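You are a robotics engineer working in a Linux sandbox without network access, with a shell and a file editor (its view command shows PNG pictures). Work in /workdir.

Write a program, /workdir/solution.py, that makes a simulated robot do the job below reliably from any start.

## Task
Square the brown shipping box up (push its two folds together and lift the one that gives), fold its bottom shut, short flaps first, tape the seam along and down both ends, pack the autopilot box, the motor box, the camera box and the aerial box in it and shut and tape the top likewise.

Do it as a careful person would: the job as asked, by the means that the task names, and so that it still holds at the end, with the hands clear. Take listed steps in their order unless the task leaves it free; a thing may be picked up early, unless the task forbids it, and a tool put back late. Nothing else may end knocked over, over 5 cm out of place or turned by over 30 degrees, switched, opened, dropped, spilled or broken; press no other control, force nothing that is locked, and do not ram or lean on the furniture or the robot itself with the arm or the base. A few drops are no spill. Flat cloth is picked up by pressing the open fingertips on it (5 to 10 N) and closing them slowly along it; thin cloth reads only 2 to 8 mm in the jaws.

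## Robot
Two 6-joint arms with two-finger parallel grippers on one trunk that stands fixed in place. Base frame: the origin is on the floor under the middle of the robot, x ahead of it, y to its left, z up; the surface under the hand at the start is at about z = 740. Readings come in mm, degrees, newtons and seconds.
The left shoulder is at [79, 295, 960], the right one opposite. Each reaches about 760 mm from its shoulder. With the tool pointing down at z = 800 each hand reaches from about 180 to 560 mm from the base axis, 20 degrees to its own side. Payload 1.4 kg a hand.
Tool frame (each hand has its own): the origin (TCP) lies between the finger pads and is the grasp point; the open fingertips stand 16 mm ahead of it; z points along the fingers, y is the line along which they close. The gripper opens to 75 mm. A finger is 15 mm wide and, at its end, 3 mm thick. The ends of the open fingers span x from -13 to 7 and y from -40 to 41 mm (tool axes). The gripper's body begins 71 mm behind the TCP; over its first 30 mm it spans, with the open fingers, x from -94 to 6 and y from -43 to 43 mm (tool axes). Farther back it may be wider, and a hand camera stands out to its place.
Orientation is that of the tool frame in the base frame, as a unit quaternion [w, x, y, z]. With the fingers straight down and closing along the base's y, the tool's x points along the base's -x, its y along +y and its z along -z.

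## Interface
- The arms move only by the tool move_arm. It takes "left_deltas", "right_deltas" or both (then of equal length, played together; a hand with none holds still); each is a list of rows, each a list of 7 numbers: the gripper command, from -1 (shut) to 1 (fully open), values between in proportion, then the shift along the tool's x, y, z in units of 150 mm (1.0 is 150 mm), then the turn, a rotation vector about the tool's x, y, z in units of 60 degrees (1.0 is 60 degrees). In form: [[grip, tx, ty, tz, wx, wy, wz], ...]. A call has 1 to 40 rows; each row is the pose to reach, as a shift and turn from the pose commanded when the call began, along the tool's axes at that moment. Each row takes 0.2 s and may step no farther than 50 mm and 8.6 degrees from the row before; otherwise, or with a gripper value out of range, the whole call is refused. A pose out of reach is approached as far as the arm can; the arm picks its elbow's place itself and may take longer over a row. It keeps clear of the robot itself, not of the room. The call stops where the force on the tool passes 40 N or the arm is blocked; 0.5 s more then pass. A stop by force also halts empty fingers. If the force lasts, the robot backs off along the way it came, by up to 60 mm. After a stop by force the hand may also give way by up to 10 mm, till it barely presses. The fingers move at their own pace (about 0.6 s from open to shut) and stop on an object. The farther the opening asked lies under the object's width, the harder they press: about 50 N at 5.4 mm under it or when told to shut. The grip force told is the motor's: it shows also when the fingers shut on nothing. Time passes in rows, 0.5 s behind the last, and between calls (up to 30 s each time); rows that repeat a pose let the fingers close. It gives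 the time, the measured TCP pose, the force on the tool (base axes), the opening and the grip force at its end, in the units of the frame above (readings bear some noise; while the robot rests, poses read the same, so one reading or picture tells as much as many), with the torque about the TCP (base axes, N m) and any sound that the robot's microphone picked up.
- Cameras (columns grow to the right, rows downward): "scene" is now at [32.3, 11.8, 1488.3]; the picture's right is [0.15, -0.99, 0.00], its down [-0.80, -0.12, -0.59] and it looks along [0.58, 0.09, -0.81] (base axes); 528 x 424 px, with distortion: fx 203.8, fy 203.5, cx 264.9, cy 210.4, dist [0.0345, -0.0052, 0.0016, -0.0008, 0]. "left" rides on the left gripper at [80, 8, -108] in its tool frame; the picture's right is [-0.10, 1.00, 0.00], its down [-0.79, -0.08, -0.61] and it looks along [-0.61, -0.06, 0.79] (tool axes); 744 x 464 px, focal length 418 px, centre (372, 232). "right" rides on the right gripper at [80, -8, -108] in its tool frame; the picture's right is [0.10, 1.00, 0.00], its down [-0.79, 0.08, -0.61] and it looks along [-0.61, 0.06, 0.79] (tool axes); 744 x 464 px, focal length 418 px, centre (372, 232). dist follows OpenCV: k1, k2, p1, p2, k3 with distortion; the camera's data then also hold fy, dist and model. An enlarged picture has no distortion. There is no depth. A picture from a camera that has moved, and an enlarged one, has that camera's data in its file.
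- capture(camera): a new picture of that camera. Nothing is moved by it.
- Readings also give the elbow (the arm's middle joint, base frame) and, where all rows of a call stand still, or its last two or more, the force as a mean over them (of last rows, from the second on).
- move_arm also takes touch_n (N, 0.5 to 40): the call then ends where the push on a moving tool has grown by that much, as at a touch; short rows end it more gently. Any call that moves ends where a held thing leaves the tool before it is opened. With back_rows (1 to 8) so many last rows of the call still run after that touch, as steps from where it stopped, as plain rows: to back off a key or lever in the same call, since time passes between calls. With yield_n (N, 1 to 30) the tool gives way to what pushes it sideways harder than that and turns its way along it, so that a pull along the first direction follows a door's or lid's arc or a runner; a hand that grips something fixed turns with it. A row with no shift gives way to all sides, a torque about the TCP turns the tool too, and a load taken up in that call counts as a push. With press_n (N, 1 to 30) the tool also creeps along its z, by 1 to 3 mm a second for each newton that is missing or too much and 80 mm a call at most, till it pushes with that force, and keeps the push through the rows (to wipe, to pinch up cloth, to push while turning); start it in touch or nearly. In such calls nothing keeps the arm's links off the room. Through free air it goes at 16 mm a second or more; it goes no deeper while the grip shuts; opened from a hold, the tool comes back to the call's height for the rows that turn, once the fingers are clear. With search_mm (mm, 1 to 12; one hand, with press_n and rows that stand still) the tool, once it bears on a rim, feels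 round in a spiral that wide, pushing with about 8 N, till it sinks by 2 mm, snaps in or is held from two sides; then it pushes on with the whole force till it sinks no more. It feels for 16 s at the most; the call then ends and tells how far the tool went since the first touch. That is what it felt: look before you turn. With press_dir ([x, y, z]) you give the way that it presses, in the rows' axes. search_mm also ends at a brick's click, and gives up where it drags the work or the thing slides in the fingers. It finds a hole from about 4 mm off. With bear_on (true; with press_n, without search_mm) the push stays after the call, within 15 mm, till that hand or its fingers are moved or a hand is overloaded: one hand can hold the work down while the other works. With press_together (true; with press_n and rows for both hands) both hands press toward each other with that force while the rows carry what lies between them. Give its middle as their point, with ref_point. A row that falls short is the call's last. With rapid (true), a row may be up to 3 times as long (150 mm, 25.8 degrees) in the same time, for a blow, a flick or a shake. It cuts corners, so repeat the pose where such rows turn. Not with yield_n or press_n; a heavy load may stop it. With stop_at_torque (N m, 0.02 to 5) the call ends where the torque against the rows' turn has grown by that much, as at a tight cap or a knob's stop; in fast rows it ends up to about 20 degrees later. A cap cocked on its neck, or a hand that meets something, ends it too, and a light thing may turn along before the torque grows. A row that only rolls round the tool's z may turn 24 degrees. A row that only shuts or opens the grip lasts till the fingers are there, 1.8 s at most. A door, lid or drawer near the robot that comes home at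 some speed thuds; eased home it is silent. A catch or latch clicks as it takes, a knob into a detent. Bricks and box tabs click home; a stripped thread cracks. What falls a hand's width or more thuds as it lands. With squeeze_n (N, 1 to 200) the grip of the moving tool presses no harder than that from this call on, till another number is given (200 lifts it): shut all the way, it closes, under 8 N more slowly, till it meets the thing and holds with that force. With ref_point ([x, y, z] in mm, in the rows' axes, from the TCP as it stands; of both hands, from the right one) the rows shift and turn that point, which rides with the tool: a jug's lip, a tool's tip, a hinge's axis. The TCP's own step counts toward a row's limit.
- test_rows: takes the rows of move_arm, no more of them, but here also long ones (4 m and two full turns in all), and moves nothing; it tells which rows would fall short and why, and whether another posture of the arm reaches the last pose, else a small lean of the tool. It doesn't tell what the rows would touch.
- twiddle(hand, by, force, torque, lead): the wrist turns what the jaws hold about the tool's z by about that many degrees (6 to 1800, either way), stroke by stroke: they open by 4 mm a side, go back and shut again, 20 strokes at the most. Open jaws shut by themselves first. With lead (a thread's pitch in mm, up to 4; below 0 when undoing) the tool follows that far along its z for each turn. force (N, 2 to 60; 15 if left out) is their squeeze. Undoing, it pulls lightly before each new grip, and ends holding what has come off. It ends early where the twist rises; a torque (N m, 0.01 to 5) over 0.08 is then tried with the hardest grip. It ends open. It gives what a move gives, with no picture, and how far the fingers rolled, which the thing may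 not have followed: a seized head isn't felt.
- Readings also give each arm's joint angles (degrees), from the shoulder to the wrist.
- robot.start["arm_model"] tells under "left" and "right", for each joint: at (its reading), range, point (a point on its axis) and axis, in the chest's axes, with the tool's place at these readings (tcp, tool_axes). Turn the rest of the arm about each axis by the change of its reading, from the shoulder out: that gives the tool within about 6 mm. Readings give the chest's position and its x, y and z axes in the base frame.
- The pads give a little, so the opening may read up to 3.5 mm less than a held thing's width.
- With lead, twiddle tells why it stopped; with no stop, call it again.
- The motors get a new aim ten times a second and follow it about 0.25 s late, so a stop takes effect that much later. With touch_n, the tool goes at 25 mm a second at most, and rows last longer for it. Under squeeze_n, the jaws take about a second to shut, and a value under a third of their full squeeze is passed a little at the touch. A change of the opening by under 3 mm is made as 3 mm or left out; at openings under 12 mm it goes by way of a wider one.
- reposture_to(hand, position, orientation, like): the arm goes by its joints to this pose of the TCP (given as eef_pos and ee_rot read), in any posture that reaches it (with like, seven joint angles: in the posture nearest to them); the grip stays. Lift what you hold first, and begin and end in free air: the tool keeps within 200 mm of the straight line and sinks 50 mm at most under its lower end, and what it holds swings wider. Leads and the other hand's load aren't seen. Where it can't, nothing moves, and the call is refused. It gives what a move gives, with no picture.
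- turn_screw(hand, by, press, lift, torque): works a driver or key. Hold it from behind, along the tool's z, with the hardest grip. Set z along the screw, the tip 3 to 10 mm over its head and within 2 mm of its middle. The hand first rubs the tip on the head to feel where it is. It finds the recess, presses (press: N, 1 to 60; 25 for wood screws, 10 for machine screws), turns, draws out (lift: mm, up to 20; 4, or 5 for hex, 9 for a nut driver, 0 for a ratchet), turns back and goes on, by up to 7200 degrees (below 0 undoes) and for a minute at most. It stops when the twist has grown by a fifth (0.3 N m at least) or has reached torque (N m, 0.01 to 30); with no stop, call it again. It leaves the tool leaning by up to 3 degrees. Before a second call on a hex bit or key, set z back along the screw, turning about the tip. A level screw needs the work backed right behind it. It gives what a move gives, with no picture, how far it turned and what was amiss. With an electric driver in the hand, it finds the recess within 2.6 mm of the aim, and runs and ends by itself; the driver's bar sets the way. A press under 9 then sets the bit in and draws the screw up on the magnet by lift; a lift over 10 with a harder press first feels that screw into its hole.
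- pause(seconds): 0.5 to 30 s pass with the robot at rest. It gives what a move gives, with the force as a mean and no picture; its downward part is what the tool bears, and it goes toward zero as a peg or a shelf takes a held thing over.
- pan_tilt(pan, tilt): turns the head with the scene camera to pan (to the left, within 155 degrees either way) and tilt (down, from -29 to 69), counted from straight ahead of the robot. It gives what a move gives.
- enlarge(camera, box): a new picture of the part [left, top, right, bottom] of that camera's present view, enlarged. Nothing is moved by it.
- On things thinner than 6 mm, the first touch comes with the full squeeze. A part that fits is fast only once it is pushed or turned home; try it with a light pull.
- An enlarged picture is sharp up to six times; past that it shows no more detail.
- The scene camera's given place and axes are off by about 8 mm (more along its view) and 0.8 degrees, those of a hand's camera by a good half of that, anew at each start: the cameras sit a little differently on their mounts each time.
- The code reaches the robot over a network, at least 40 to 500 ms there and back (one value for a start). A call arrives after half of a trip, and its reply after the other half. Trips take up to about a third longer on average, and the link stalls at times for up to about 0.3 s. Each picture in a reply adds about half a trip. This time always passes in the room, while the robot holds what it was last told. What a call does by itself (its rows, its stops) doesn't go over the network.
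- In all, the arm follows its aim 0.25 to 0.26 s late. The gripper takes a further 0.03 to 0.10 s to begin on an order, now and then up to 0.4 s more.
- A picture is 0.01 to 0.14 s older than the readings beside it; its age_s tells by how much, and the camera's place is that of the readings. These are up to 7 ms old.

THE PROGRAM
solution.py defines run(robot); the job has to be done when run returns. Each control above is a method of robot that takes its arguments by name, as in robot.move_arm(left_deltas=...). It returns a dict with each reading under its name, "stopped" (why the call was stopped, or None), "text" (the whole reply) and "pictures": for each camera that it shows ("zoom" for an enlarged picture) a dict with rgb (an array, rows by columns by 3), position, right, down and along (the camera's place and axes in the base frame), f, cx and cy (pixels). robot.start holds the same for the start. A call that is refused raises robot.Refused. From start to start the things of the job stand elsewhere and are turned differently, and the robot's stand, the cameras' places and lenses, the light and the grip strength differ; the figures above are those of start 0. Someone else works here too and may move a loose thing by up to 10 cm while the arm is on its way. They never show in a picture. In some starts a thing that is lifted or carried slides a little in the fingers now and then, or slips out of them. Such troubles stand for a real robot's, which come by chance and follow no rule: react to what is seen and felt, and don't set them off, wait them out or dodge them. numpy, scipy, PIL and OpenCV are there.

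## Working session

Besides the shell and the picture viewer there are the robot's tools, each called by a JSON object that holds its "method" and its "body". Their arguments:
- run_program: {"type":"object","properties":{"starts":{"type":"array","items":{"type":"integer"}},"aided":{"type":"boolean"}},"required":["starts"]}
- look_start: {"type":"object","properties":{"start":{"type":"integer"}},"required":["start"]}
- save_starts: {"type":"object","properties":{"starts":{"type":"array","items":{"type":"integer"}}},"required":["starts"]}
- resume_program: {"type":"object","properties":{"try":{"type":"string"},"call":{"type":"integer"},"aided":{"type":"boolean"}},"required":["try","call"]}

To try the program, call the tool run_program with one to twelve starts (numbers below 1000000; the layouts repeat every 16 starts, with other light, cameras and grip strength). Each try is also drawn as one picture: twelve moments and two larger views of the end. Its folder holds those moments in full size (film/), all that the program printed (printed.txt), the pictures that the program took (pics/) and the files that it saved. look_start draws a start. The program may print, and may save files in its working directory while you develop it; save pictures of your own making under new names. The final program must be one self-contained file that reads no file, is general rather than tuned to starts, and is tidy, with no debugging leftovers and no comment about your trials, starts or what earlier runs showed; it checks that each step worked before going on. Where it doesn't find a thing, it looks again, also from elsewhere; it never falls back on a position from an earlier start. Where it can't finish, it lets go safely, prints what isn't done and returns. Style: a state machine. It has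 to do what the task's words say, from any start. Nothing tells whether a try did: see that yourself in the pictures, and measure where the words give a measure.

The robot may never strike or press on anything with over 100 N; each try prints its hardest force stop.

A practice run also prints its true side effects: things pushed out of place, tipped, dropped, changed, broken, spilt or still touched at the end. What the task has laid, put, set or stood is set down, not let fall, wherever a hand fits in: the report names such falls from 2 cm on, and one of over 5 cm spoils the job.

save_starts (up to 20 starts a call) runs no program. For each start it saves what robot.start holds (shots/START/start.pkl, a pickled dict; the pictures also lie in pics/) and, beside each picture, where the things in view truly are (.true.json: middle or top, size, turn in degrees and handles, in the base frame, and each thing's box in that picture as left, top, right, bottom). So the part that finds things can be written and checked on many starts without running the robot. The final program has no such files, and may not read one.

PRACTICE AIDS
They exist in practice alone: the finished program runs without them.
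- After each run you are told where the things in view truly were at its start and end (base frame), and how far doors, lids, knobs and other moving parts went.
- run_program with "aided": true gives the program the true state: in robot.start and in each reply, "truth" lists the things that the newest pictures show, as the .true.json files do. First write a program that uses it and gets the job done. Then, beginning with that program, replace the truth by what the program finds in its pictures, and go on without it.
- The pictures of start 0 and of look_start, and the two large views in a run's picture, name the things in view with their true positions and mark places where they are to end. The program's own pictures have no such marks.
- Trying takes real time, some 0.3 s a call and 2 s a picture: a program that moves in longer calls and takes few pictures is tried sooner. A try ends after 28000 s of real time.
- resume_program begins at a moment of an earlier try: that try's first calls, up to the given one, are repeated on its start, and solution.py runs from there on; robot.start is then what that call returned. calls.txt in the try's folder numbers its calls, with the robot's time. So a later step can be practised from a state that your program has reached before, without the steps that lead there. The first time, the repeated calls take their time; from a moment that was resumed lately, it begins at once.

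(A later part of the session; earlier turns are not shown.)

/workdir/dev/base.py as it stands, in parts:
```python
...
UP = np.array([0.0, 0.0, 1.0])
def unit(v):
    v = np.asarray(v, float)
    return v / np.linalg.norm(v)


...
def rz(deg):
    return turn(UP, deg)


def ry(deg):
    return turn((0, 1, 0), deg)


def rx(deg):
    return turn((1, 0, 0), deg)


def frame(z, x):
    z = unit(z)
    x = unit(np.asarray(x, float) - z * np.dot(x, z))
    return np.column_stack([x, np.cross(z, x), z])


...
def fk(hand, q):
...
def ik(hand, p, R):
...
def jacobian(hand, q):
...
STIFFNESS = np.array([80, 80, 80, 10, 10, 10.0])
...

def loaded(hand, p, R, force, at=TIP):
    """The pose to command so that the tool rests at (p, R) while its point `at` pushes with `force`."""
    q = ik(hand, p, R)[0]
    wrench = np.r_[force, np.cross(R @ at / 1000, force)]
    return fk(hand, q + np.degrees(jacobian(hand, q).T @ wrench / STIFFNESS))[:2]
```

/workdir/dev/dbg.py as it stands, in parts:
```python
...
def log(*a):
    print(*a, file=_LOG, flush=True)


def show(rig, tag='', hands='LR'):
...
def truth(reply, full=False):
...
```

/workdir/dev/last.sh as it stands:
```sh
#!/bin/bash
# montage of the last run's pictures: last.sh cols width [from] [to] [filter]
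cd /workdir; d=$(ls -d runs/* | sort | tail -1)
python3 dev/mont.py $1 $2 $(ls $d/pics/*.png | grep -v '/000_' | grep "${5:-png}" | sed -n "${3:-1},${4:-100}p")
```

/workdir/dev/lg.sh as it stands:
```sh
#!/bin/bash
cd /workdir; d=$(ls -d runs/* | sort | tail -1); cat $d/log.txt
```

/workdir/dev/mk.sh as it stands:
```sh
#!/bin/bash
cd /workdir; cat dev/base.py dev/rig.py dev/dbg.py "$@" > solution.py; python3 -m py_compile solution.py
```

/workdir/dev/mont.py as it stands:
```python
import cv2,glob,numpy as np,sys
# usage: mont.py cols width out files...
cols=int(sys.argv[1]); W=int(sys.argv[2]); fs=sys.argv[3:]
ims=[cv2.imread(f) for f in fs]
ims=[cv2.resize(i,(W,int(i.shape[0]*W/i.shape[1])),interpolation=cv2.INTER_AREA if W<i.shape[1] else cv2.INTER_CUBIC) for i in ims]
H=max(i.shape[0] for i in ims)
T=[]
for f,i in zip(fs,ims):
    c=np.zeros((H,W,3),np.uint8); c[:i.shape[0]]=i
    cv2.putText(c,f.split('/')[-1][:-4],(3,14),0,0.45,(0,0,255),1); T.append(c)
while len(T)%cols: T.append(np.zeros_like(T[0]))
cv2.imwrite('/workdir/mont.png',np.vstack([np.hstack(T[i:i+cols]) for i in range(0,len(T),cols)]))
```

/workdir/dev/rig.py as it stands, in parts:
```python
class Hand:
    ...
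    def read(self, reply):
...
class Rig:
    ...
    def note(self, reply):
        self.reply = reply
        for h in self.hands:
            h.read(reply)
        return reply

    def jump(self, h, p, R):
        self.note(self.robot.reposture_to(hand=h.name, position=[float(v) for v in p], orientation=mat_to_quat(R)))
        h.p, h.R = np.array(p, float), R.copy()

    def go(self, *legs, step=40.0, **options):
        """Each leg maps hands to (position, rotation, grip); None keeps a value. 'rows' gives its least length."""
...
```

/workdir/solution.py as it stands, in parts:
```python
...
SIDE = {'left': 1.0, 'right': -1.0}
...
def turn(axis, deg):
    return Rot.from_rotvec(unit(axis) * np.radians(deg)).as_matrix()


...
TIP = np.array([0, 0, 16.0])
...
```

```bash
cd /workdir && cat > dev/e2.py <<'E'

ROLLER=np.array([142,-51,0.])
def look_pose(target, frm, x=(0,0,-1)):
    """left-hand tool pose whose camera sits at frm and looks at target"""
    a = unit(np.array(target,float)-frm); r = unit(np.cross(a, UP)); d = np.cross(a, r)
    C = np.column_stack([unit([-.1,1,0]), unit([-.79,-.08,-.61]), unit([-.61,-.06,.79])])
    u,_,vt = np.linalg.svd(C); C = u@vt
    R = np.column_stack([-r,-d,a])@C.T
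    return np.array(frm,float)-R@[80,8,-108], R

def run(robot):
    rig = Rig(robot); L, R = rig.hands
    robot.pan_tilt(pan=-45, tilt=55)
    rig.jump(R, *fk('right',[-30,0,100,70,90,0])[:2])
    def gun():
        T = truth(robot.capture(camera='scene'), full=True)
        return [t for n,t in T.items() if n.startswith('red')][0]
    g = gun(); RG = rz(g['yaw']); pG = np.array(g['centre'])
    t = 25; gx=-45
    Rt = frame([np.sin(np.radians(t)),0,-np.cos(np.radians(t))],[-1,0,0]); pt = np.array([gx,-17,0.])
    p, Rr = pG+RG@pt, RG@Rt
    rig.jump(R, p-Rr@[0,0,120], Rr); show(rig,'above','R'); robot.capture(camera='right')
    rig.go({R:(p-Rr@[0,0,40],Rr,0.5)},{R:(p,Rr),'step':15}); show(rig,'at','R'); robot.capture(camera='right')
    rig.go({R:(None,None,-1),'rows':4}); show(rig,'shut','R'); robot.capture(camera='right')
    rig.go({R:(p+UP*100,),'step':15}); show(rig,'lift','R'); robot.capture(camera='right'); gun()
    rig.note(robot.pause(seconds=2)); show(rig,'wait','R'); robot.capture(camera='right'); gun()
    def tool(P,psi,al):
        G=rz(psi)@ry(al)@rx(90)
        return np.array(P,float)+G@(pt-ROLLER), G@Rt
    y=-420
    rig.go({R:tool([600,y,850],-30,30),'step':25}); show(rig,'upright','R'); robot.capture(camera='right'); gun()
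    robot.enlarge(camera='scene',box=[180,110,360,260])
E
dev/mk.sh dev/e2.py
```

```text
(no output)
```

{"method": "run_program", "body": {"starts": [3], "aided": true}}

```text
start 3: the program ran to its end; ended at 21 s after 19 calls; force stops 0; side effects: spares gun is still touched; picture: runs/016_start3/film.png
truly, at the start (base frame, mm): brown shipping box middle [433.0, -64.0, 742.0], turned -90.0 degrees; autopilot box middle [334.0, 151.0, 755.0], turned 113.0 degrees; brown shipping box inside top [389.0, -64.0, 818.0], turned -90.0 degrees; motor box middle [576.0, 230.0, 760.0], turned 79.0 degrees; camera box middle [478.0, 144.0, 757.0], turned 5.0 degrees; aerial box middle [615.0, 132.0, 755.0], turned -86.0 degrees; brown shipping box front bottom flap middle [344.0, -64.0, 742.0], turned to 0.0 degrees (shut 90.0, open 0.0); brown shipping box left bottom flap middle [348.0, -29.0, 748.0], turned to 0.0 degrees (shut 90.0, open 0.0); brown shipping box back bottom flap middle [344.0, -214.0, 751.0], turned to 0.0 degrees (shut 90.0, open 0.0); brown shipping box left wall middle [433.0, -29.0, 748.0], turned to 2.0 degrees (shut 90.0, open 0.0); brown shipping box back wall middle [433.0, -214.0, 751.0], turned to 178.0 degrees (shut 90.0, open 0.0); brown shipping box left top flap middle [518.0, -29.0, 748.0], turned to 0.0 degrees (shut 90.0, open 0.0); brown shipping box front top flap middle [522.0, -64.0, 742.0], turned to 0.0 degrees (shut 90.0, open 0.0); brown shipping box back top flap middle [522.0, -214.0, 751.0], turned to 0.0 degrees (shut 90.0, open 0.0)
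truly, at the end (base frame, mm): brown shipping box middle [433.0, -64.0, 742.0], turned -90.0 degrees; autopilot box middle [334.0, 151.0, 755.0], turned 113.0 degrees; brown shipping box inside top [389.0, -64.0, 818.0], turned -90.0 degrees; motor box middle [576.0, 230.0, 760.0], turned 79.0 degrees; camera box middle [478.0, 144.0, 757.0], turned 5.0 degrees; aerial box middle [615.0, 132.0, 755.0], turned -86.0 degrees; red tape gun middle [509.0, -376.0, 944.0], turned -29.0 degrees; brown shipping box right wall middle [433.0, -250.0, 744.0], turned to 2.0 degrees (shut 90.0, open 0.0); brown shipping box right top flap middle [518.0, -249.0, 744.0], turned to -0.0 degrees (shut 90.0, open 0.0); brown shipping box back wall middle [433.0, -214.0, 751.0], turned to 178.0 degrees (shut 90.0, open 0.0); brown shipping box back top flap middle [522.0, -214.0, 751.0], turned to 0.0 degrees (shut 90.0, open 0.0); brown shipping box back bottom flap middle [344.0, -214.0, 751.0], turned to 0.0 degrees (shut 90.0, open 0.0); brown shipping box left bottom flap middle [348.0, -29.0, 748.0], turned to 0.0 degrees (shut 90.0, open 0.0); brown shipping box left wall middle [433.0, -29.0, 748.0], turned to 2.0 degrees (shut 90.0, open 0.0); brown shipping box front bottom flap middle [344.0, -64.0, 742.0], turned to 0.0 degrees (shut 90.0, open 0.0); brown shipping box front top flap middle [522.0, -64.0, 742.0], turned to 0.0 degrees (shut 90.0, open 0.0)
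truly, parts that move: brown shipping box front bottom flap turns from 90 (shut) to 0 (open) degrees: 0 at the start, 0 to 0 on the way, 0 at the end; brown shipping box left bottom flap turns from 90 (shut) to 0 (open) degrees: 0 at the start, 0 to 0 on the way, 0 at the end; brown shipping box back bottom flap turns from 90 (shut) to 0 (open) degrees: 0 at the start, 0 to 0 on the way, 0 at the end; brown shipping box left wall turns from 90 (shut) to 0 (open) degrees: 2 at the start, 2 to 2 on the way, 2 at the end; brown shipping box back wall turns from 90 (shut) to 0 (open) degrees: 178 at the start, 178 to 178 on the way, 178 at the end; brown shipping box left top flap turns from 90 (shut) to 0 (open) degrees: 0 at the start, 0 to 0 on the way, 0 at the end; brown shipping box front top flap turns from 90 (shut) to 0 (open) degrees: 0 at the start, 0 to 0 on the way, 0 at the end; brown shipping box back top flap turns from 90 (shut) to 0 (open) degrees: 0 at the start, 0 to 0 on the way, 0 at the end
```

```bash
cd /workdir && dev/lg.sh | cut -c1-330 | sed 's/.*\(red tape gun[^;]*\);.*/   \1/' ; dev/last.sh 4 400 1 12 'right\|zoom'
```

```text
   red tape gun[525.0, -443.0, 769.0] y4.0 t0
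above t=4.8 | R [ 429 -468 879] e[-2 -1 2] dq[-0 -0 -0 1 1 -0] F[-2 2 -1] w75
at t=7.0 | R [ 480 -463 771] e[-1 0 2] dq[-0 -0 0 0 -0 -0] F[ 0 -1 1] w56
shut t=9.3 | R [ 482 -463 772] e[ 1 -0 2] dq[ 0 -0 -0 0 0 -0] F[-1 0 -0] w22
lift t=11.9 | R [ 461 -458 844] e[-20  5 -25] dq[ 0 2 2 2 1 -0] F[ 2 -1 -5] w22
   B[433.0, -64.0, 742.0] y-90.0 t0; back wall=178.0 B inside[389.0, -64.0, 818.0] y-90.0 tNone; left wall=2.0 right wall=2.0 aerial box[615.0, 132.0, 755.0] y-86.0 t0; autopilot box[334.0, 151.0, 755.0] y113.0 t0; camera box[478.0, 144.0, 757.0] y5.0 t0; motor box[576.0, 230.0, 760.0] y79.0 t0; red tape gun[505.0, -444.0, 835.0
wait t=15.5 | R [ 461 -458 844] e[-20  5 -25] dq[ 0 2 2 2 1 -0] F[ 1 1 -6] w22
   B[433.0, -64.0, 742.0] y-90.0 t0; back wall=178.0 B inside[389.0, -64.0, 818.0] y-90.0 tNone; left wall=2.0 right wall=2.0 aerial box[615.0, 132.0, 755.0] y-86.0 t0; autopilot box[334.0, 151.0, 755.0] y113.0 t0; camera box[478.0, 144.0, 757.0] y5.0 t0; motor box[576.0, 230.0, 760.0] y79.0 t0; red tape gun[506.0, -444.0, 835.0
upright t=19.7 | R [ 475 -352 945] e[ 0 -4 -28] dq[-0 2 1 5 4 0] F[ 3 -4 -7] w22
   B[433.0, -64.0, 742.0] y-90.0 t0; back wall=178.0 B inside[389.0, -64.0, 818.0] y-90.0 tNone; left wall=2.0 right wall=2.0 aerial box[615.0, 132.0, 755.0] y-86.0 t0; autopilot box[334.0, 151.0, 755.0] y113.0 t0; camera box[478.0, 144.0, 757.0] y5.0 t0; motor box[576.0, 230.0, 760.0] y79.0 t0; red tape gun[509.0, -376.0, 944.0
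```

View /workdir/mont.png

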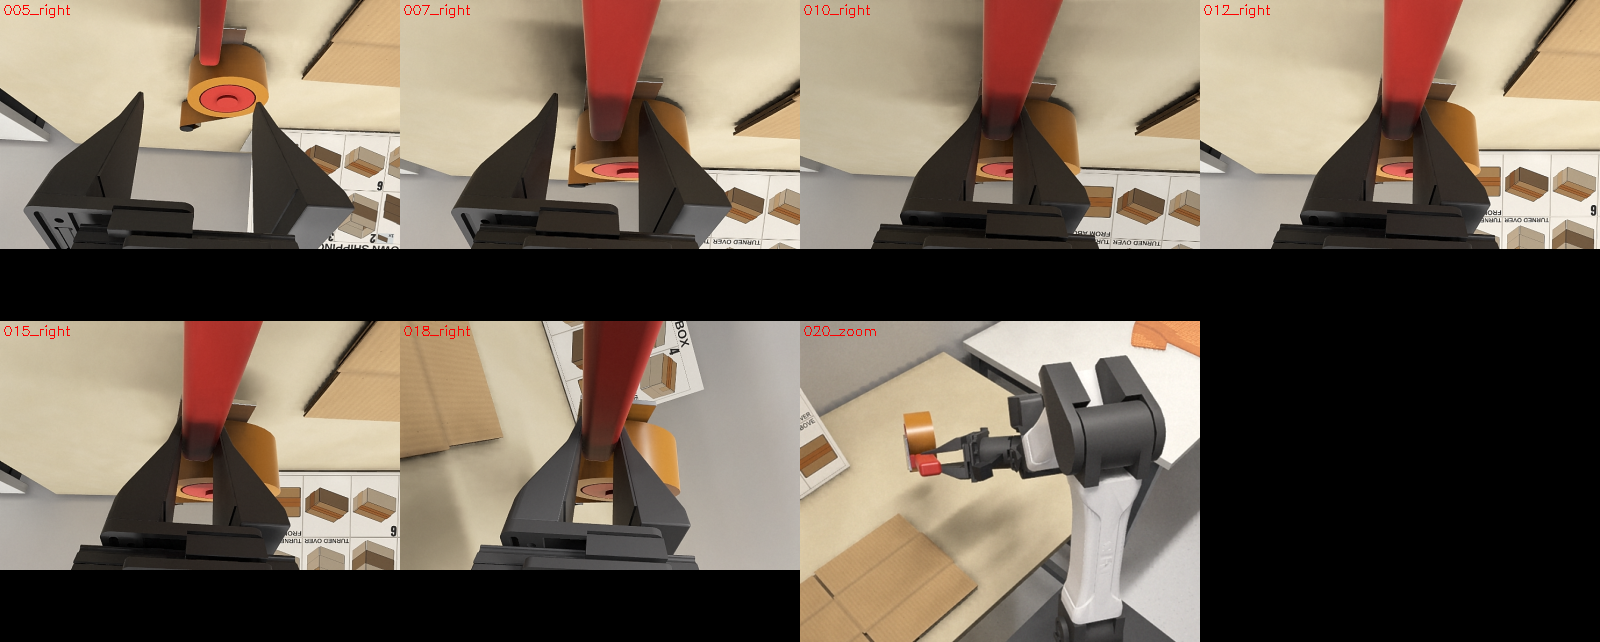

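```bash
cd /workdir && tail -5 runs/016_start3/calls.txt | cut -c1-200; python3 - <<'E'
import re
s=open('dev/base.py').read()
s=s[:s.index('def loaded')]+'''def loaded(hand, p, R, *loads):
    """The pose to command so that the tool rests at (p, R) while pushing with each (force, point of the tool)."""
    q = ik(hand, p, R)[0]
    wrench = sum((np.r_[f, np.cross(R @ at / 1000, f)] for f, at in loads), np.zeros(6))
    return fk(hand, q + np.degrees(jacobian(hand, q).T @ wrench / STIFFNESS))[:2]


'''
open('dev/base.py','w').write(s)
s=open('dev/dbg.py').read()
s+='''

def look_pose(target, frm):
    a = unit(np.array(target,float)-frm); r = unit(np.cross(a, UP)); d = np.cross(a, r)
    C = np.column_stack([unit([-.1,1,0]), unit([-.79,-.08,-.61]), unit([-.61,-.06,.79])])
    u,_,vt = np.linalg.svd(C); C = u@vt
    R = np.column_stack([-r,-d,a])@C.T
    return np.array(frm,float)-R@[80,8,-108], R


def zoom(robot, cam, P, half, pic=None):
    c = (pic or robot.capture(camera=cam))['pictures'][cam]
    d = np.array(P,float)-c['position']; z = d@c['along']
    u, v, r = c['cx']+c['f']*(d@c['right'])/z, c['cy']+c['f']*(d@c['down'])/z, c['f']*half/z
    H, W = c['rgb'].shape[:2]; rv = r*H/W
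    u = np.clip(u, r, W-r); v = np.clip(v, rv, H-rv)
    return robot.enlarge(camera=cam, box=[int(max(0,u-r)), int(max(0,v-rv)), int(min(W,u+r)), int(min(H,v+rv))])
'''
open('dev/dbg.py','w').write(s)
E
cat > dev/e2.py <<'E'

ROLLER=np.array([142,-51,0.])
def run(robot):
    rig = Rig(robot); L, R = rig.hands
    t = 25; pt = np.array([-45,-17,0.])
    Rt = frame([np.sin(np.radians(t)),0,-np.cos(np.radians(t))],[-1,0,0])
    def raw(P,psi,al):
        G=rz(psi)@ry(al)@rx(90)
        return np.array(P,float)+G@(pt-ROLLER), G@Rt
    R.p, R.R = raw([600,-420,850],-30,30); R.grip=-1
    com = Rt.T@(np.array([10,0,0])-pt); rol = Rt.T@(ROLLER-pt)
    def tool(P,psi,al,F=(0,0,0)):
        return loaded('right',*raw(P,psi,al),(UP*5.5,com),(np.array(F,float),rol))
    psi=-35; u=rz(psi)@[1,0,0]; P0=np.array([640,-510,752.])
    rig.jump(L,*look_pose(P0-u*60,[400,-130,860]))
    ps = robot.capture(camera='scene'); pl = robot.capture(camera='left')
    def pics(tag):
        show(rig,tag,'R'); log('   roller', R.pos+R.rot@rol)
        zoom(robot,'scene',P0-u*70,140,ps); zoom(robot,'left',P0-u*70+UP*30,130,pl)
    rig.go({R:tool(P0+UP*40,psi,30),'step':20}); pics('above')
    rig.go({R:tool(P0,psi,30),'step':8},{R:tool(P0,psi,30,(0,0,-4)),'rows':3}); pics('press')
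    rig.go({R:tool(P0-u*50,psi,30,-UP*4-u*2),'step':8}); pics('drag50')
    rig.go({R:tool(P0-u*110,psi,30,-UP*4-u*2),'step':8}); pics('drag110')
    rig.go({R:tool(P0-u*110+UP*50,psi,30),'step':8}); pics('lift50')
    rig.go({R:tool(P0-u*110+UP*60,psi,60),'step':8}); pics('tilt60')
    log(rig.reply['text'])
    rig.go({R:tool(P0-u*80+UP*90,psi,70),'step':8}); pics('tilt70')
    log(rig.reply['text'])
E
dev/mk.sh dev/e2.py
```

```text
15 16.1 s capture
16 19.7 s move_arm
17 20.0 s capture
18 20.3 s capture
19 20.7 s enlarge
```

{"method": "resume_program", "body": {"try": "016_start3", "call": 16, "aided": true}}

```text
start 3: the program crashed; ended at 20 s after 1 calls; force stops 0; side effects: spares gun is still touched; picture: runs/017_start3/film.png
truly, at the start (base frame, mm): brown shipping box middle [433.0, -64.0, 742.0], turned -90.0 degrees; autopilot box middle [334.0, 151.0, 755.0], turned 113.0 degrees; brown shipping box inside top [389.0, -64.0, 818.0], turned -90.0 degrees; motor box middle [576.0, 230.0, 760.0], turned 79.0 degrees; camera box middle [478.0, 144.0, 757.0], turned 5.0 degrees; aerial box middle [615.0, 132.0, 755.0], turned -86.0 degrees; brown shipping box front bottom flap middle [344.0, -64.0, 742.0], turned to 0.0 degrees (shut 90.0, open 0.0); brown shipping box left bottom flap middle [348.0, -29.0, 748.0], turned to 0.0 degrees (shut 90.0, open 0.0); brown shipping box back bottom flap middle [344.0, -214.0, 751.0], turned to 0.0 degrees (shut 90.0, open 0.0); brown shipping box left wall middle [433.0, -29.0, 748.0], turned to 2.0 degrees (shut 90.0, open 0.0); brown shipping box back wall middle [433.0, -214.0, 751.0], turned to 178.0 degrees (shut 90.0, open 0.0); brown shipping box left top flap middle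 [518.0, -29.0, 748.0], turned to 0.0 degrees (shut 90.0, open 0.0); brown shipping box front top flap middle [522.0, -64.0, 742.0], turned to 0.0 degrees (shut 90.0, open 0.0); brown shipping box back top flap middle [522.0, -214.0, 751.0], turned to 0.0 degrees (shut 90.0, open 0.0)
truly, at the end (base frame, mm): brown shipping box middle [433.0, -64.0, 742.0], turned -90.0 degrees; autopilot box middle [334.0, 151.0, 755.0], turned 113.0 degrees; brown shipping box inside top [389.0, -64.0, 818.0], turned -90.0 degrees; motor box middle [576.0, 230.0, 760.0], turned 79.0 degrees; camera box middle [478.0, 144.0, 757.0], turned 5.0 degrees; aerial box middle [615.0, 132.0, 755.0], turned -86.0 degrees; red tape gun middle [509.0, -376.0, 944.0], turned -29.0 degrees; brown shipping box right wall middle [433.0, -250.0, 744.0], turned to 2.0 degrees (shut 90.0, open 0.0); brown shipping box right top flap middle [518.0, -249.0, 744.0], turned to -0.0 degrees (shut 90.0, open 0.0); brown shipping box back wall middle [433.0, -214.0, 751.0], turned to 178.0 degrees (shut 90.0, open 0.0); brown shipping box back top flap middle [522.0, -214.0, 751.0], turned to 0.0 degrees (shut 90.0, open 0.0); brown shipping box back bottom flap middle [344.0, -214.0, 751.0], turned to 0.0 degrees (shut 90.0, open 0.0); brown shipping box left bottom flap middle [348.0, -29.0, 748.0], turned to 0.0 degrees (shut 90.0, open 0.0); brown shipping box left wall middle [433.0, -29.0, 748.0], turned to 2.0 degrees (shut 90.0, open 0.0); brown shipping box front bottom flap middle [344.0, -64.0, 742.0], turned to 0.0 degrees (shut 90.0, open 0.0); brown shipping box front top flap middle [522.0, -64.0, 742.0], turned to 0.0 degrees (shut 90.0, open 0.0)
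truly, parts that move: brown shipping box front bottom flap turns from 90 (shut) to 0 (open) degrees: 0 at the start, 0 to 0 on the way, 0 at the end; brown shipping box left bottom flap turns from 90 (shut) to 0 (open) degrees: 0 at the start, 0 to 0 on the way, 0 at the end; brown shipping box back bottom flap turns from 90 (shut) to 0 (open) degrees: 0 at the start, 0 to 0 on the way, 0 at the end; brown shipping box left wall turns from 90 (shut) to 0 (open) degrees: 2 at the start, 2 to 2 on the way, 2 at the end; brown shipping box back wall turns from 90 (shut) to 0 (open) degrees: 178 at the start, 178 to 178 on the way, 178 at the end; brown shipping box left top flap turns from 90 (shut) to 0 (open) degrees: 0 at the start, 0 to 0 on the way, 0 at the end; brown shipping box front top flap turns from 90 (shut) to 0 (open) degrees: 0 at the start, 0 to 0 on the way, 0 at the end; brown shipping box back top flap turns from 90 (shut) to 0 (open) degrees: 0 at the start, 0 to 0 on the way, 0 at the end
Traceback (most recent call last):
  File "solution.py", line 246, in run
    rig.jump(L,*look_pose(P0-u*60,[400,-130,860]))
    ~~~~~~~~^^^^^^^^^^^^^^^^^^^^^^^^^^^^^^^^^^^^^^
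  File "solution.py", line 145, in jump
    self.note(self.robot.reposture_to(hand=h.name, position=[float(v) for v in p], orientation=mat_to_quat(R)))
              ~~~~~~~~~~~~~~~~~~~~~~~^^^^^^^^^^^^^^^^^^^^^^^^^^^^^^^^^^^^^^^^^^^^^^^^^^^^^^^^^^^^^^^^^^^^^^^^^
Refused: it found no way there; nothing moved
```

```bash
cd /workdir && python3 - <<'E'
s=open('dev/dbg.py').read()
a=s.index('def look_pose'); b=s.index('def zoom')
s=s[:a]+'''def look_pose(target, frm, hand='left'):
    a = unit(np.array(target,float)-frm); r = unit(np.cross(a, UP)); d = np.cross(a, r); k = SIDE[hand]
    C = np.column_stack([unit([-.1*k,1,0]), unit([-.79,-.08*k,-.61]), unit([-.61,-.06*k,.79])])
    u,_,vt = np.linalg.svd(C); C = u@vt
    best = None
    for roll in range(-90,91,10):
        R = turn(a,roll)@np.column_stack([-r,-d,a])@C.T; p = np.array(frm,float)-R@[80,8*k,-108]
        m = min(ik(hand,p,R)[1],15)-abs(roll)*.05-1000*((p+R@TIP)[2]<770)
        if best is None or m>best[0]: best=(m,p,R)
    if best[0]<0: print('LOOK', best[0], ik(hand,*best[1:])[0])
    return best[1:]


'''+s[b:]
open('dev/dbg.py','w').write(s)
E
dev/mk.sh dev/e2.py; cd /tmp && python3 - <<'E'
import sys; sys.path.insert(0,'/workdir')
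from solution import *
for f in ([400,-130,860],[350,-100,880],[330,-60,880],[420,0,900]):
    p,R=look_pose([590,-475,752],f); print(p,ik('left',p,R))
E
```

```text
[ 464.4 -242.5  823.6] (array([ 64.5,  78.7,  41.8,   0.9, 127.9, -57.4]), np.float64(18.045465653314665))
[ 419.7 -208.2  840.6] (array([56.4, 66.5, 38.8, 37.9, 95.5, -3. ]), np.float64(15.043363451338962))
[ 398.8 -169.9  843.7] (array([53.2, 50.7, 68.3, 23.4, 87.1,  2. ]), np.float64(44.56658994540318))
[ 463.2 -121.   859.8] (array([ 43. ,  55.6,  54.2,  37.3,  74.3, -16.9]), np.float64(30.48816171748743))
```

```bash
cd /workdir && sed -i 's/\[400,-130,860\]/[330,-90,880]/' dev/e2.py && dev/mk.sh dev/e2.py
```

```text
(no output)
```

{"method": "resume_program", "body": {"try": "016_start3", "call": 16}}

```text
start 3: the program ran to its end; ended at 46 s after 24 calls; force stops 0; side effects: spares gun is still touched; picture: runs/018_start3/film.png
truly, at the start (base frame, mm): brown shipping box middle [433.0, -64.0, 742.0], turned -90.0 degrees; autopilot box middle [334.0, 151.0, 755.0], turned 113.0 degrees; brown shipping box inside top [389.0, -64.0, 818.0], turned -90.0 degrees; motor box middle [576.0, 230.0, 760.0], turned 79.0 degrees; camera box middle [478.0, 144.0, 757.0], turned 5.0 degrees; aerial box middle [615.0, 132.0, 755.0], turned -86.0 degrees; brown shipping box front bottom flap middle [344.0, -64.0, 742.0], turned to 0.0 degrees (shut 90.0, open 0.0); brown shipping box left bottom flap middle [348.0, -29.0, 748.0], turned to 0.0 degrees (shut 90.0, open 0.0); brown shipping box back bottom flap middle [344.0, -214.0, 751.0], turned to 0.0 degrees (shut 90.0, open 0.0); brown shipping box left wall middle [433.0, -29.0, 748.0], turned to 2.0 degrees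 (shut 90.0, open 0.0); brown shipping box back wall middle [433.0, -214.0, 751.0], turned to 178.0 degrees (shut 90.0, open 0.0); brown shipping box left top flap middle [518.0, -29.0, 748.0], turned to 0.0 degrees (shut 90.0, open 0.0); brown shipping box front top flap middle [522.0, -64.0, 742.0], turned to 0.0 degrees (shut 90.0, open 0.0); brown shipping box back top flap middle [522.0, -214.0, 751.0], turned to 0.0 degrees (shut 90.0, open 0.0)
truly, at the end (base frame, mm): autopilot box middle [334.0, 151.0, 755.0], turned 113.0 degrees; brown shipping box inside top [389.0, -64.0, 818.0], turned -90.0 degrees; motor box middle [576.0, 230.0, 760.0], turned 79.0 degrees; aerial box middle [615.0, 132.0, 755.0], turned -86.0 degrees; red tape gun middle [570.0, -466.0, 1014.0], turned -18.0 degrees; brown shipping box back wall middle [433.0, -214.0, 751.0], turned to 178.0 degrees (shut 90.0, open 0.0); brown shipping box back bottom flap middle [344.0, -214.0, 751.0], turned to 0.0 degrees (shut 90.0, open 0.0); brown shipping box right wall middle [433.0, -250.0, 744.0], turned to 2.0 degrees (shut 90.0, open 0.0); brown shipping box back top flap middle [522.0, -214.0, 751.0], turned to 0.0 degrees (shut 90.0, open 0.0); brown shipping box right top flap middle [518.0, -249.0, 744.0], turned to -0.0 degrees (shut 90.0, open 0.0); brown shipping box front bottom flap middle [344.0, -64.0, 742.0], turned to 0.0 degrees (shut 90.0, open 0.0); brown shipping box left wall middle [433.0, -29.0, 748.0], turned to 2.0 degrees (shut 90.0, open 0.0); brown shipping box left bottom flap middle [348.0, -29.0, 748.0], turned to 0.0 degrees (shut 90.0, open 0.0); brown shipping box front top flap middle [522.0, -64.0, 742.0], turned to 0.0 degrees (shut 90.0, open 0.0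); brown shipping box left top flap middle [518.0, -29.0, 748.0], turned to 0.0 degrees (shut 90.0, open 0.0); leaflet middle [846.0, -114.0, 873.0], turned -86.0 degrees
truly, parts that move: brown shipping box front bottom flap turns from 90 (shut) to 0 (open) degrees: 0 at the start, 0 to 0 on the way, 0 at the end; brown shipping box left bottom flap turns from 90 (shut) to 0 (open) degrees: 0 at the start, 0 to 0 on the way, 0 at the end; brown shipping box back bottom flap turns from 90 (shut) to 0 (open) degrees: 0 at the start, 0 to 0 on the way, 0 at the end; brown shipping box left wall turns from 90 (shut) to 0 (open) degrees: 2 at the start, 2 to 2 on the way, 2 at the end; brown shipping box back wall turns from 90 (shut) to 0 (open) degrees: 178 at the start, 178 to 178 on the way, 178 at the end; brown shipping box left top flap turns from 90 (shut) to 0 (open) degrees: 0 at the start, 0 to 0 on the way, 0 at the end; brown shipping box front top flap turns from 90 (shut) to 0 (open) degrees: 0 at the start, 0 to 0 on the way, 0 at the end; brown shipping box back top flap turns from 90 (shut) to 0 (open) degrees: 0 at the start, 0 to 0 on the way, 0 at the end
```

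```bash
cd /workdir && dev/lg.sh | cut -c1-250 | grep -v '^left_\|^chest\|^head\|^right_[ejg]\|^$' | head -50; grep -i 'REACH\|LOOK' runs/018_start3/printed.txt; dev/last.sh 4 400 1 16 'zoom'
```

```text
above t=23.7 | R [ 522 -426 921] e[ -2  1 -24] dq[0 1 1 4 3 1] F[-3 2 -2] w22
   roller [ 643.  -510.4  801.3]
press t=26.9 | R [ 520 -426 871] e[-1 -0 -7] dq[-0 0 1 1 1 0] F[-1 1 0] w22
   roller [ 629.9 -505.3  737.9]
drag50 t=30.0 | R [ 476 -392 870] e[ 3 -3 -5] dq[-0 1 -1 -1 1 -2] F[ 2 -2 -2] w22
   roller [ 591.7 -466.2  737.7]
drag110 t=33.1 | R [ 426 -357 871] e[ 3 -2 -3] dq[ 0 1 -1 -0 1 -2] F[ 2 -1 -4] w22
   roller [ 540.7 -429.7  737.7]
lift50 t=36.6 | R [ 430 -362 924] e[ -3  2 -23] dq[0 2 1 4 3 0] F[ 1 2 -6] w22
   roller [ 550.2 -444.8  802.5]
tilt60 t=41.0 | R [ 495 -409 1002] e[ -2 -1 -22] dq[-0 0 2 2 3 1] F[-2 2 -3] w22
   roller [ 554.8 -445.3  824.7]
clock: 41.0
right_contact_force: [-1.9, 2.2, -3.0]
right_torque: [0.08, 0.2, 0.02]
right joints allow a turn about the tool's z of: [30.0, -210.0]
tilt70 t=44.9 | R [ 546 -446 1042] e[ -0 -4 -24] dq[-0 1 1 2 4 1] F[-5 6 -5] w22
   roller [ 578.7 -463.6  856. ]
clock: 44.9
right_contact_force: [-4.6, 5.8, -4.6]
right_torque: [0.05, 0.14, 0.0]
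right joints allow a turn about the tool's z of: [30.0, -210.0]
```

View /workdir/mont.png

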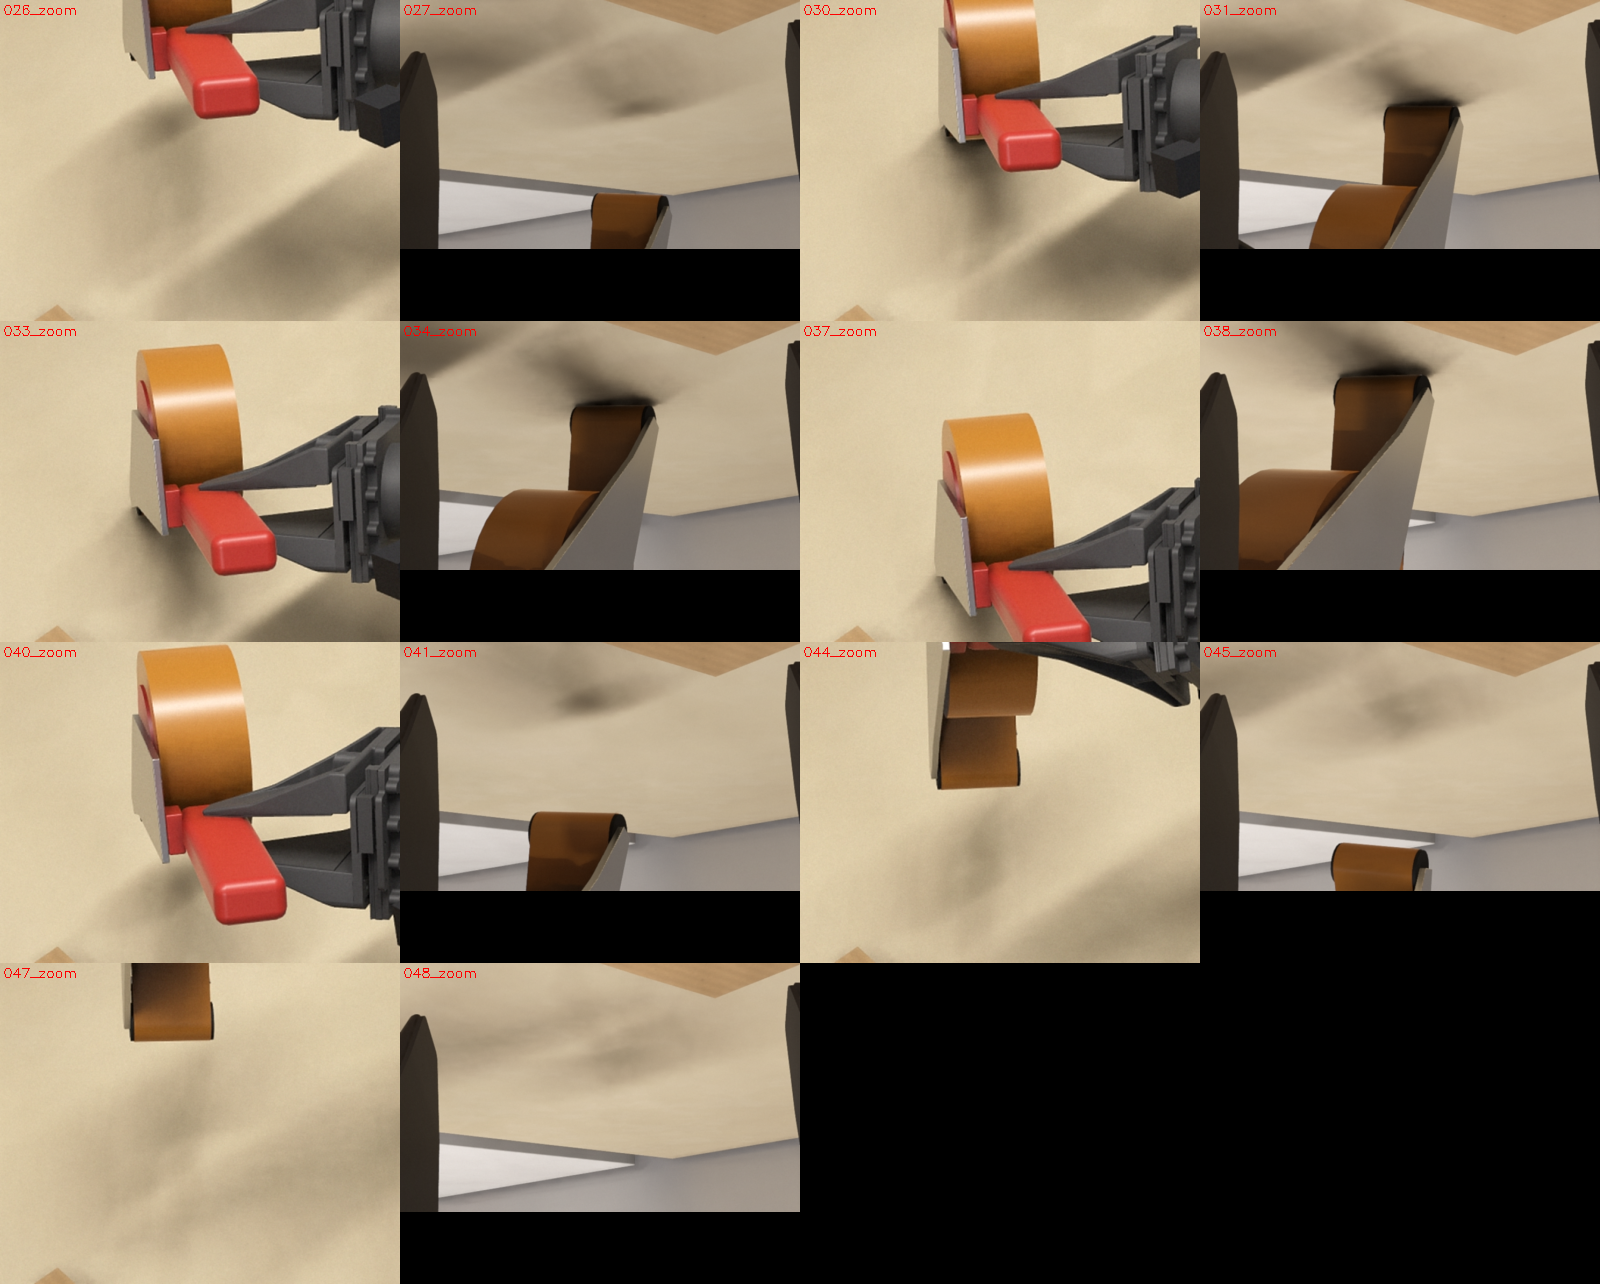

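```bash
cd /workdir && cat > dev/e2.py <<'E'

ROLLER=np.array([142,-51,0.])
def run(robot):
    rig = Rig(robot); L, R = rig.hands
    t = 25; pt = np.array([-45,-17,0.])
    Rt = frame([np.sin(np.radians(t)),0,-np.cos(np.radians(t))],[-1,0,0])
    def raw(P,psi,al):
        G=rz(psi)@ry(al)@rx(90)
        return np.array(P,float)+G@(pt-ROLLER), G@Rt
    R.p, R.R = raw([600,-420,850],-30,30); R.grip=-1
    com = Rt.T@(np.array([10,0,0])-pt); rol = Rt.T@(ROLLER-pt)
    def tool(P,psi,al,F=(0,0,0)):
        return loaded('right',*raw(P,psi,al),(UP*5.5,com),(np.array(F,float),rol))
    psi=0; u=rz(psi)@[1,0,0]; P0=np.array([545,-200,755.])
    RL = rz(-60)@ry(-30)@frame([0,0,-1],[-1,0,0])
    rig.go({L:(np.array([433,-20,830.]),RL,1)})
    pl = robot.capture(camera='left')
    rig.go({L:loaded('left',np.array([433,-20,745.])-RL@TIP,RL),'step':15},{L:loaded('left',np.array([433,-20,745.])-RL@TIP,RL,(-UP*12,TIP)),'rows':3})
    robot.pan_tilt(pan=-25,tilt=58)
    ps = robot.capture(camera='scene'); pl = robot.capture(camera='left')
    def pics(tag):
        show(rig,tag,'R'); log('   roller', R.pos+R.rot@rol, rig.reply.get('sound'))
        zoom(robot,'scene',P0-u*70,170,ps); robot.capture(camera='left')
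    rig.go({R:tool(P0+UP*40,psi,30),'step':20}); pics('above')
    rig.go({R:tool(P0,psi,30),'step':8},{R:tool(P0,psi,30,(0,0,-4)),'rows':3}); pics('press')
    rig.go({R:tool(P0-u*50,psi,30,-UP*4-u*2),'step':8}); pics('drag50')
    rig.go({R:tool(P0-u*50,psi,30,-UP*9-u*2),'rows':3},{R:tool(P0-u*130,psi,30,-UP*9-u*2),'step':8}); pics('drag130')
    rig.go({R:tool(P0-u*130+UP*50,psi,30),'step':8}); pics('lift50')
    rig.go({R:tool(P0-u*130+UP*60,psi,60),'step':8}); pics('tilt60')
    rig.go({R:tool(P0-u*100+UP*90,psi,70),'step':8}); pics('tilt70')
    log(list(rig.reply.keys()))
E
dev/mk.sh dev/e2.py
```

```text
(no output)
```

{"method": "resume_program", "body": {"try": "016_start3", "call": 16}}

```text
start 3: the program ran to its end; ended at 53 s after 27 calls; force stops 0; side effects: spares carton left is still touched; spares gun is still touched; picture: runs/019_start3/film.png
truly, at the start (base frame, mm): brown shipping box middle [433.0, -64.0, 742.0], turned -90.0 degrees; autopilot box middle [334.0, 151.0, 755.0], turned 113.0 degrees; brown shipping box inside top [389.0, -64.0, 818.0], turned -90.0 degrees; motor box middle [576.0, 230.0, 760.0], turned 79.0 degrees; camera box middle [478.0, 144.0, 757.0], turned 5.0 degrees; aerial box middle [615.0, 132.0, 755.0], turned -86.0 degrees; brown shipping box front bottom flap middle [344.0, -64.0, 742.0], turned to 0.0 degrees (shut 90.0, open 0.0); brown shipping box left bottom flap middle [348.0, -29.0, 748.0], turned to 0.0 degrees (shut 90.0, open 0.0); brown shipping box back bottom flap middle [344.0, -214.0, 751.0], turned to 0.0 degrees (shut 90.0, open 0.0); brown shipping box left wall middle [433.0, -29.0, 748.0], turned to 2.0 degrees (shut 90.0, open 0.0); brown shipping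 box back wall middle [433.0, -214.0, 751.0], turned to 178.0 degrees (shut 90.0, open 0.0); brown shipping box left top flap middle [518.0, -29.0, 748.0], turned to 0.0 degrees (shut 90.0, open 0.0); brown shipping box front top flap middle [522.0, -64.0, 742.0], turned to 0.0 degrees (shut 90.0, open 0.0); brown shipping box back top flap middle [522.0, -214.0, 751.0], turned to 0.0 degrees (shut 90.0, open 0.0)
truly, at the end (base frame, mm): brown shipping box middle [433.0, -65.0, 742.0], turned -90.0 degrees; autopilot box middle [334.0, 151.0, 755.0], turned 113.0 degrees; brown shipping box inside top [389.0, -65.0, 818.0], turned -90.0 degrees; camera box middle [478.0, 144.0, 757.0], turned 5.0 degrees; aerial box middle [615.0, 132.0, 755.0], turned -86.0 degrees; brown shipping box left wall middle [433.0, -29.0, 748.0], turned to 2.0 degrees (shut 90.0, open 0.0); red tape gun middle [438.0, -194.0, 1007.0], turned 14.0 degrees; brown shipping box left bottom flap middle [348.0, -29.0, 748.0], turned to 0.0 degrees (shut 90.0, open 0.0); brown shipping box left top flap middle [518.0, -29.0, 748.0], turned to 0.0 degrees (shut 90.0, open 0.0); brown shipping box front bottom flap middle [344.0, -65.0, 742.0], turned to 0.1 degrees (shut 90.0, open 0.0); brown shipping box front top flap middle [522.0, -64.0, 742.0], turned to 0.0 degrees (shut 90.0, open 0.0); brown shipping box back wall middle [433.0, -214.0, 751.0], turned to 178.0 degrees (shut 90.0, open 0.0); brown shipping box back bottom flap middle [344.0, -215.0, 751.0], turned to 0.0 degrees (shut 90.0, open 0.0); brown shipping box back top flap middle [522.0, -214.0, 751.0], turned to 0.5 degrees (shut 90.0, open 0.0); leaflet middle [846.0, -114.0, 873.0], turned -86.0 degrees
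truly, parts that move: brown shipping box front bottom flap turns from 90 (shut) to 0 (open) degrees: 0 at the start, 0 to 0.1 on the way, 0.1 at the end; brown shipping box left bottom flap turns from 90 (shut) to 0 (open) degrees: 0 at the start, 0 to 0 on the way, 0 at the end; brown shipping box back bottom flap turns from 90 (shut) to 0 (open) degrees: 0 at the start, 0 to 0 on the way, 0 at the end; brown shipping box left wall turns from 90 (shut) to 0 (open) degrees: 2 at the start, 2 to 2 on the way, 2 at the end; brown shipping box back wall turns from 90 (shut) to 0 (open) degrees: 178 at the start, 178 to 178 on the way, 178 at the end; brown shipping box left top flap turns from 90 (shut) to 0 (open) degrees: 0 at the start, 0 to 0 on the way, 0 at the end; brown shipping box front top flap turns from 90 (shut) to 0 (open) degrees: 0 at the start, 0 to 0 on the way, 0 at the end; brown shipping box back top flap turns from 90 (shut) to 0 (open) degrees: 0 at the start, 0 to 0.6 on the way, 0.5 at the end
```

```bash
cd /workdir && dev/lg.sh | cut -c1-650 ; grep -i 'REACH\|LOOK' $(ls -d runs/* | tail -1)/printed.txt; dev/last.sh 4 400 4 20 
```

```text
above t=29.8 | R [ 400 -200 922] e[ 0 -0 -17] dq[-0 1 1 3 4 -0] F[-1 -2 -2] w22
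   roller [ 546.9 -199.8  802.4] None
press t=33.2 | R [ 400 -201 879] e[ 3 -2 -2] dq[-0 -0 0 -0 1 -1] F[ 0 -2 -2] w22
   roller [ 542.2 -202.6  752.5] None
drag50 t=36.2 | R [ 345 -196 881] e[ 5 0 -0] dq[ 0 0 -1 -3 -0 -1] F[ 2 1 -3] w22
   roller [ 486.3 -189.2  753.2] None
drag130 t=40.5 | R [ 266 -197 881] e[14 -3 17] dq[ 0 -1 -1 -7 -7 -3] F[ 2 -0 4] w22
   roller [ 404.9 -191.5  752.1] None
lift50 t=44.3 | R [ 273 -202 928] e[ 0 -1 -20] dq[-0 1 -0 1 6 -1] F[ 2 -3 -6] w22
   roller [ 418.5 -202.1  806. ] None
tilt60 t=48.7 | R [ 349 -200 1001] e[ -6 -1 -16] dq[-0 0 1 1 4 -0] F[-3 3 -4] w22
   roller [ 414.8 -195.6  823.2] None
tilt70 t=52.2 | R [ 411 -200 1041] e[ -4 -2 -19] dq[-0 0 2 -0 4 0] F[-1 1 -5] w22
   roller [ 446.2 -195.1  853.9] None
['stopped', 'text', 'clock', 'left_eef_pos', 'left_ee_rot', 'left_contact_force', 'left_torque', 'left_grip_width', 'left_grasp_force', 'left_joint angles', 'left_elbow', 'right_eef_pos', 'right_ee_rot', 'right_contact_force', 'right_torque', 'right_grip_width', 'right_grasp_force', 'right_joint angles', 'right_elbow', "right joints allow a turn about the tool's z of", 'chest position', 'chest axes', 'head pan, tilt', 'pictures']
```

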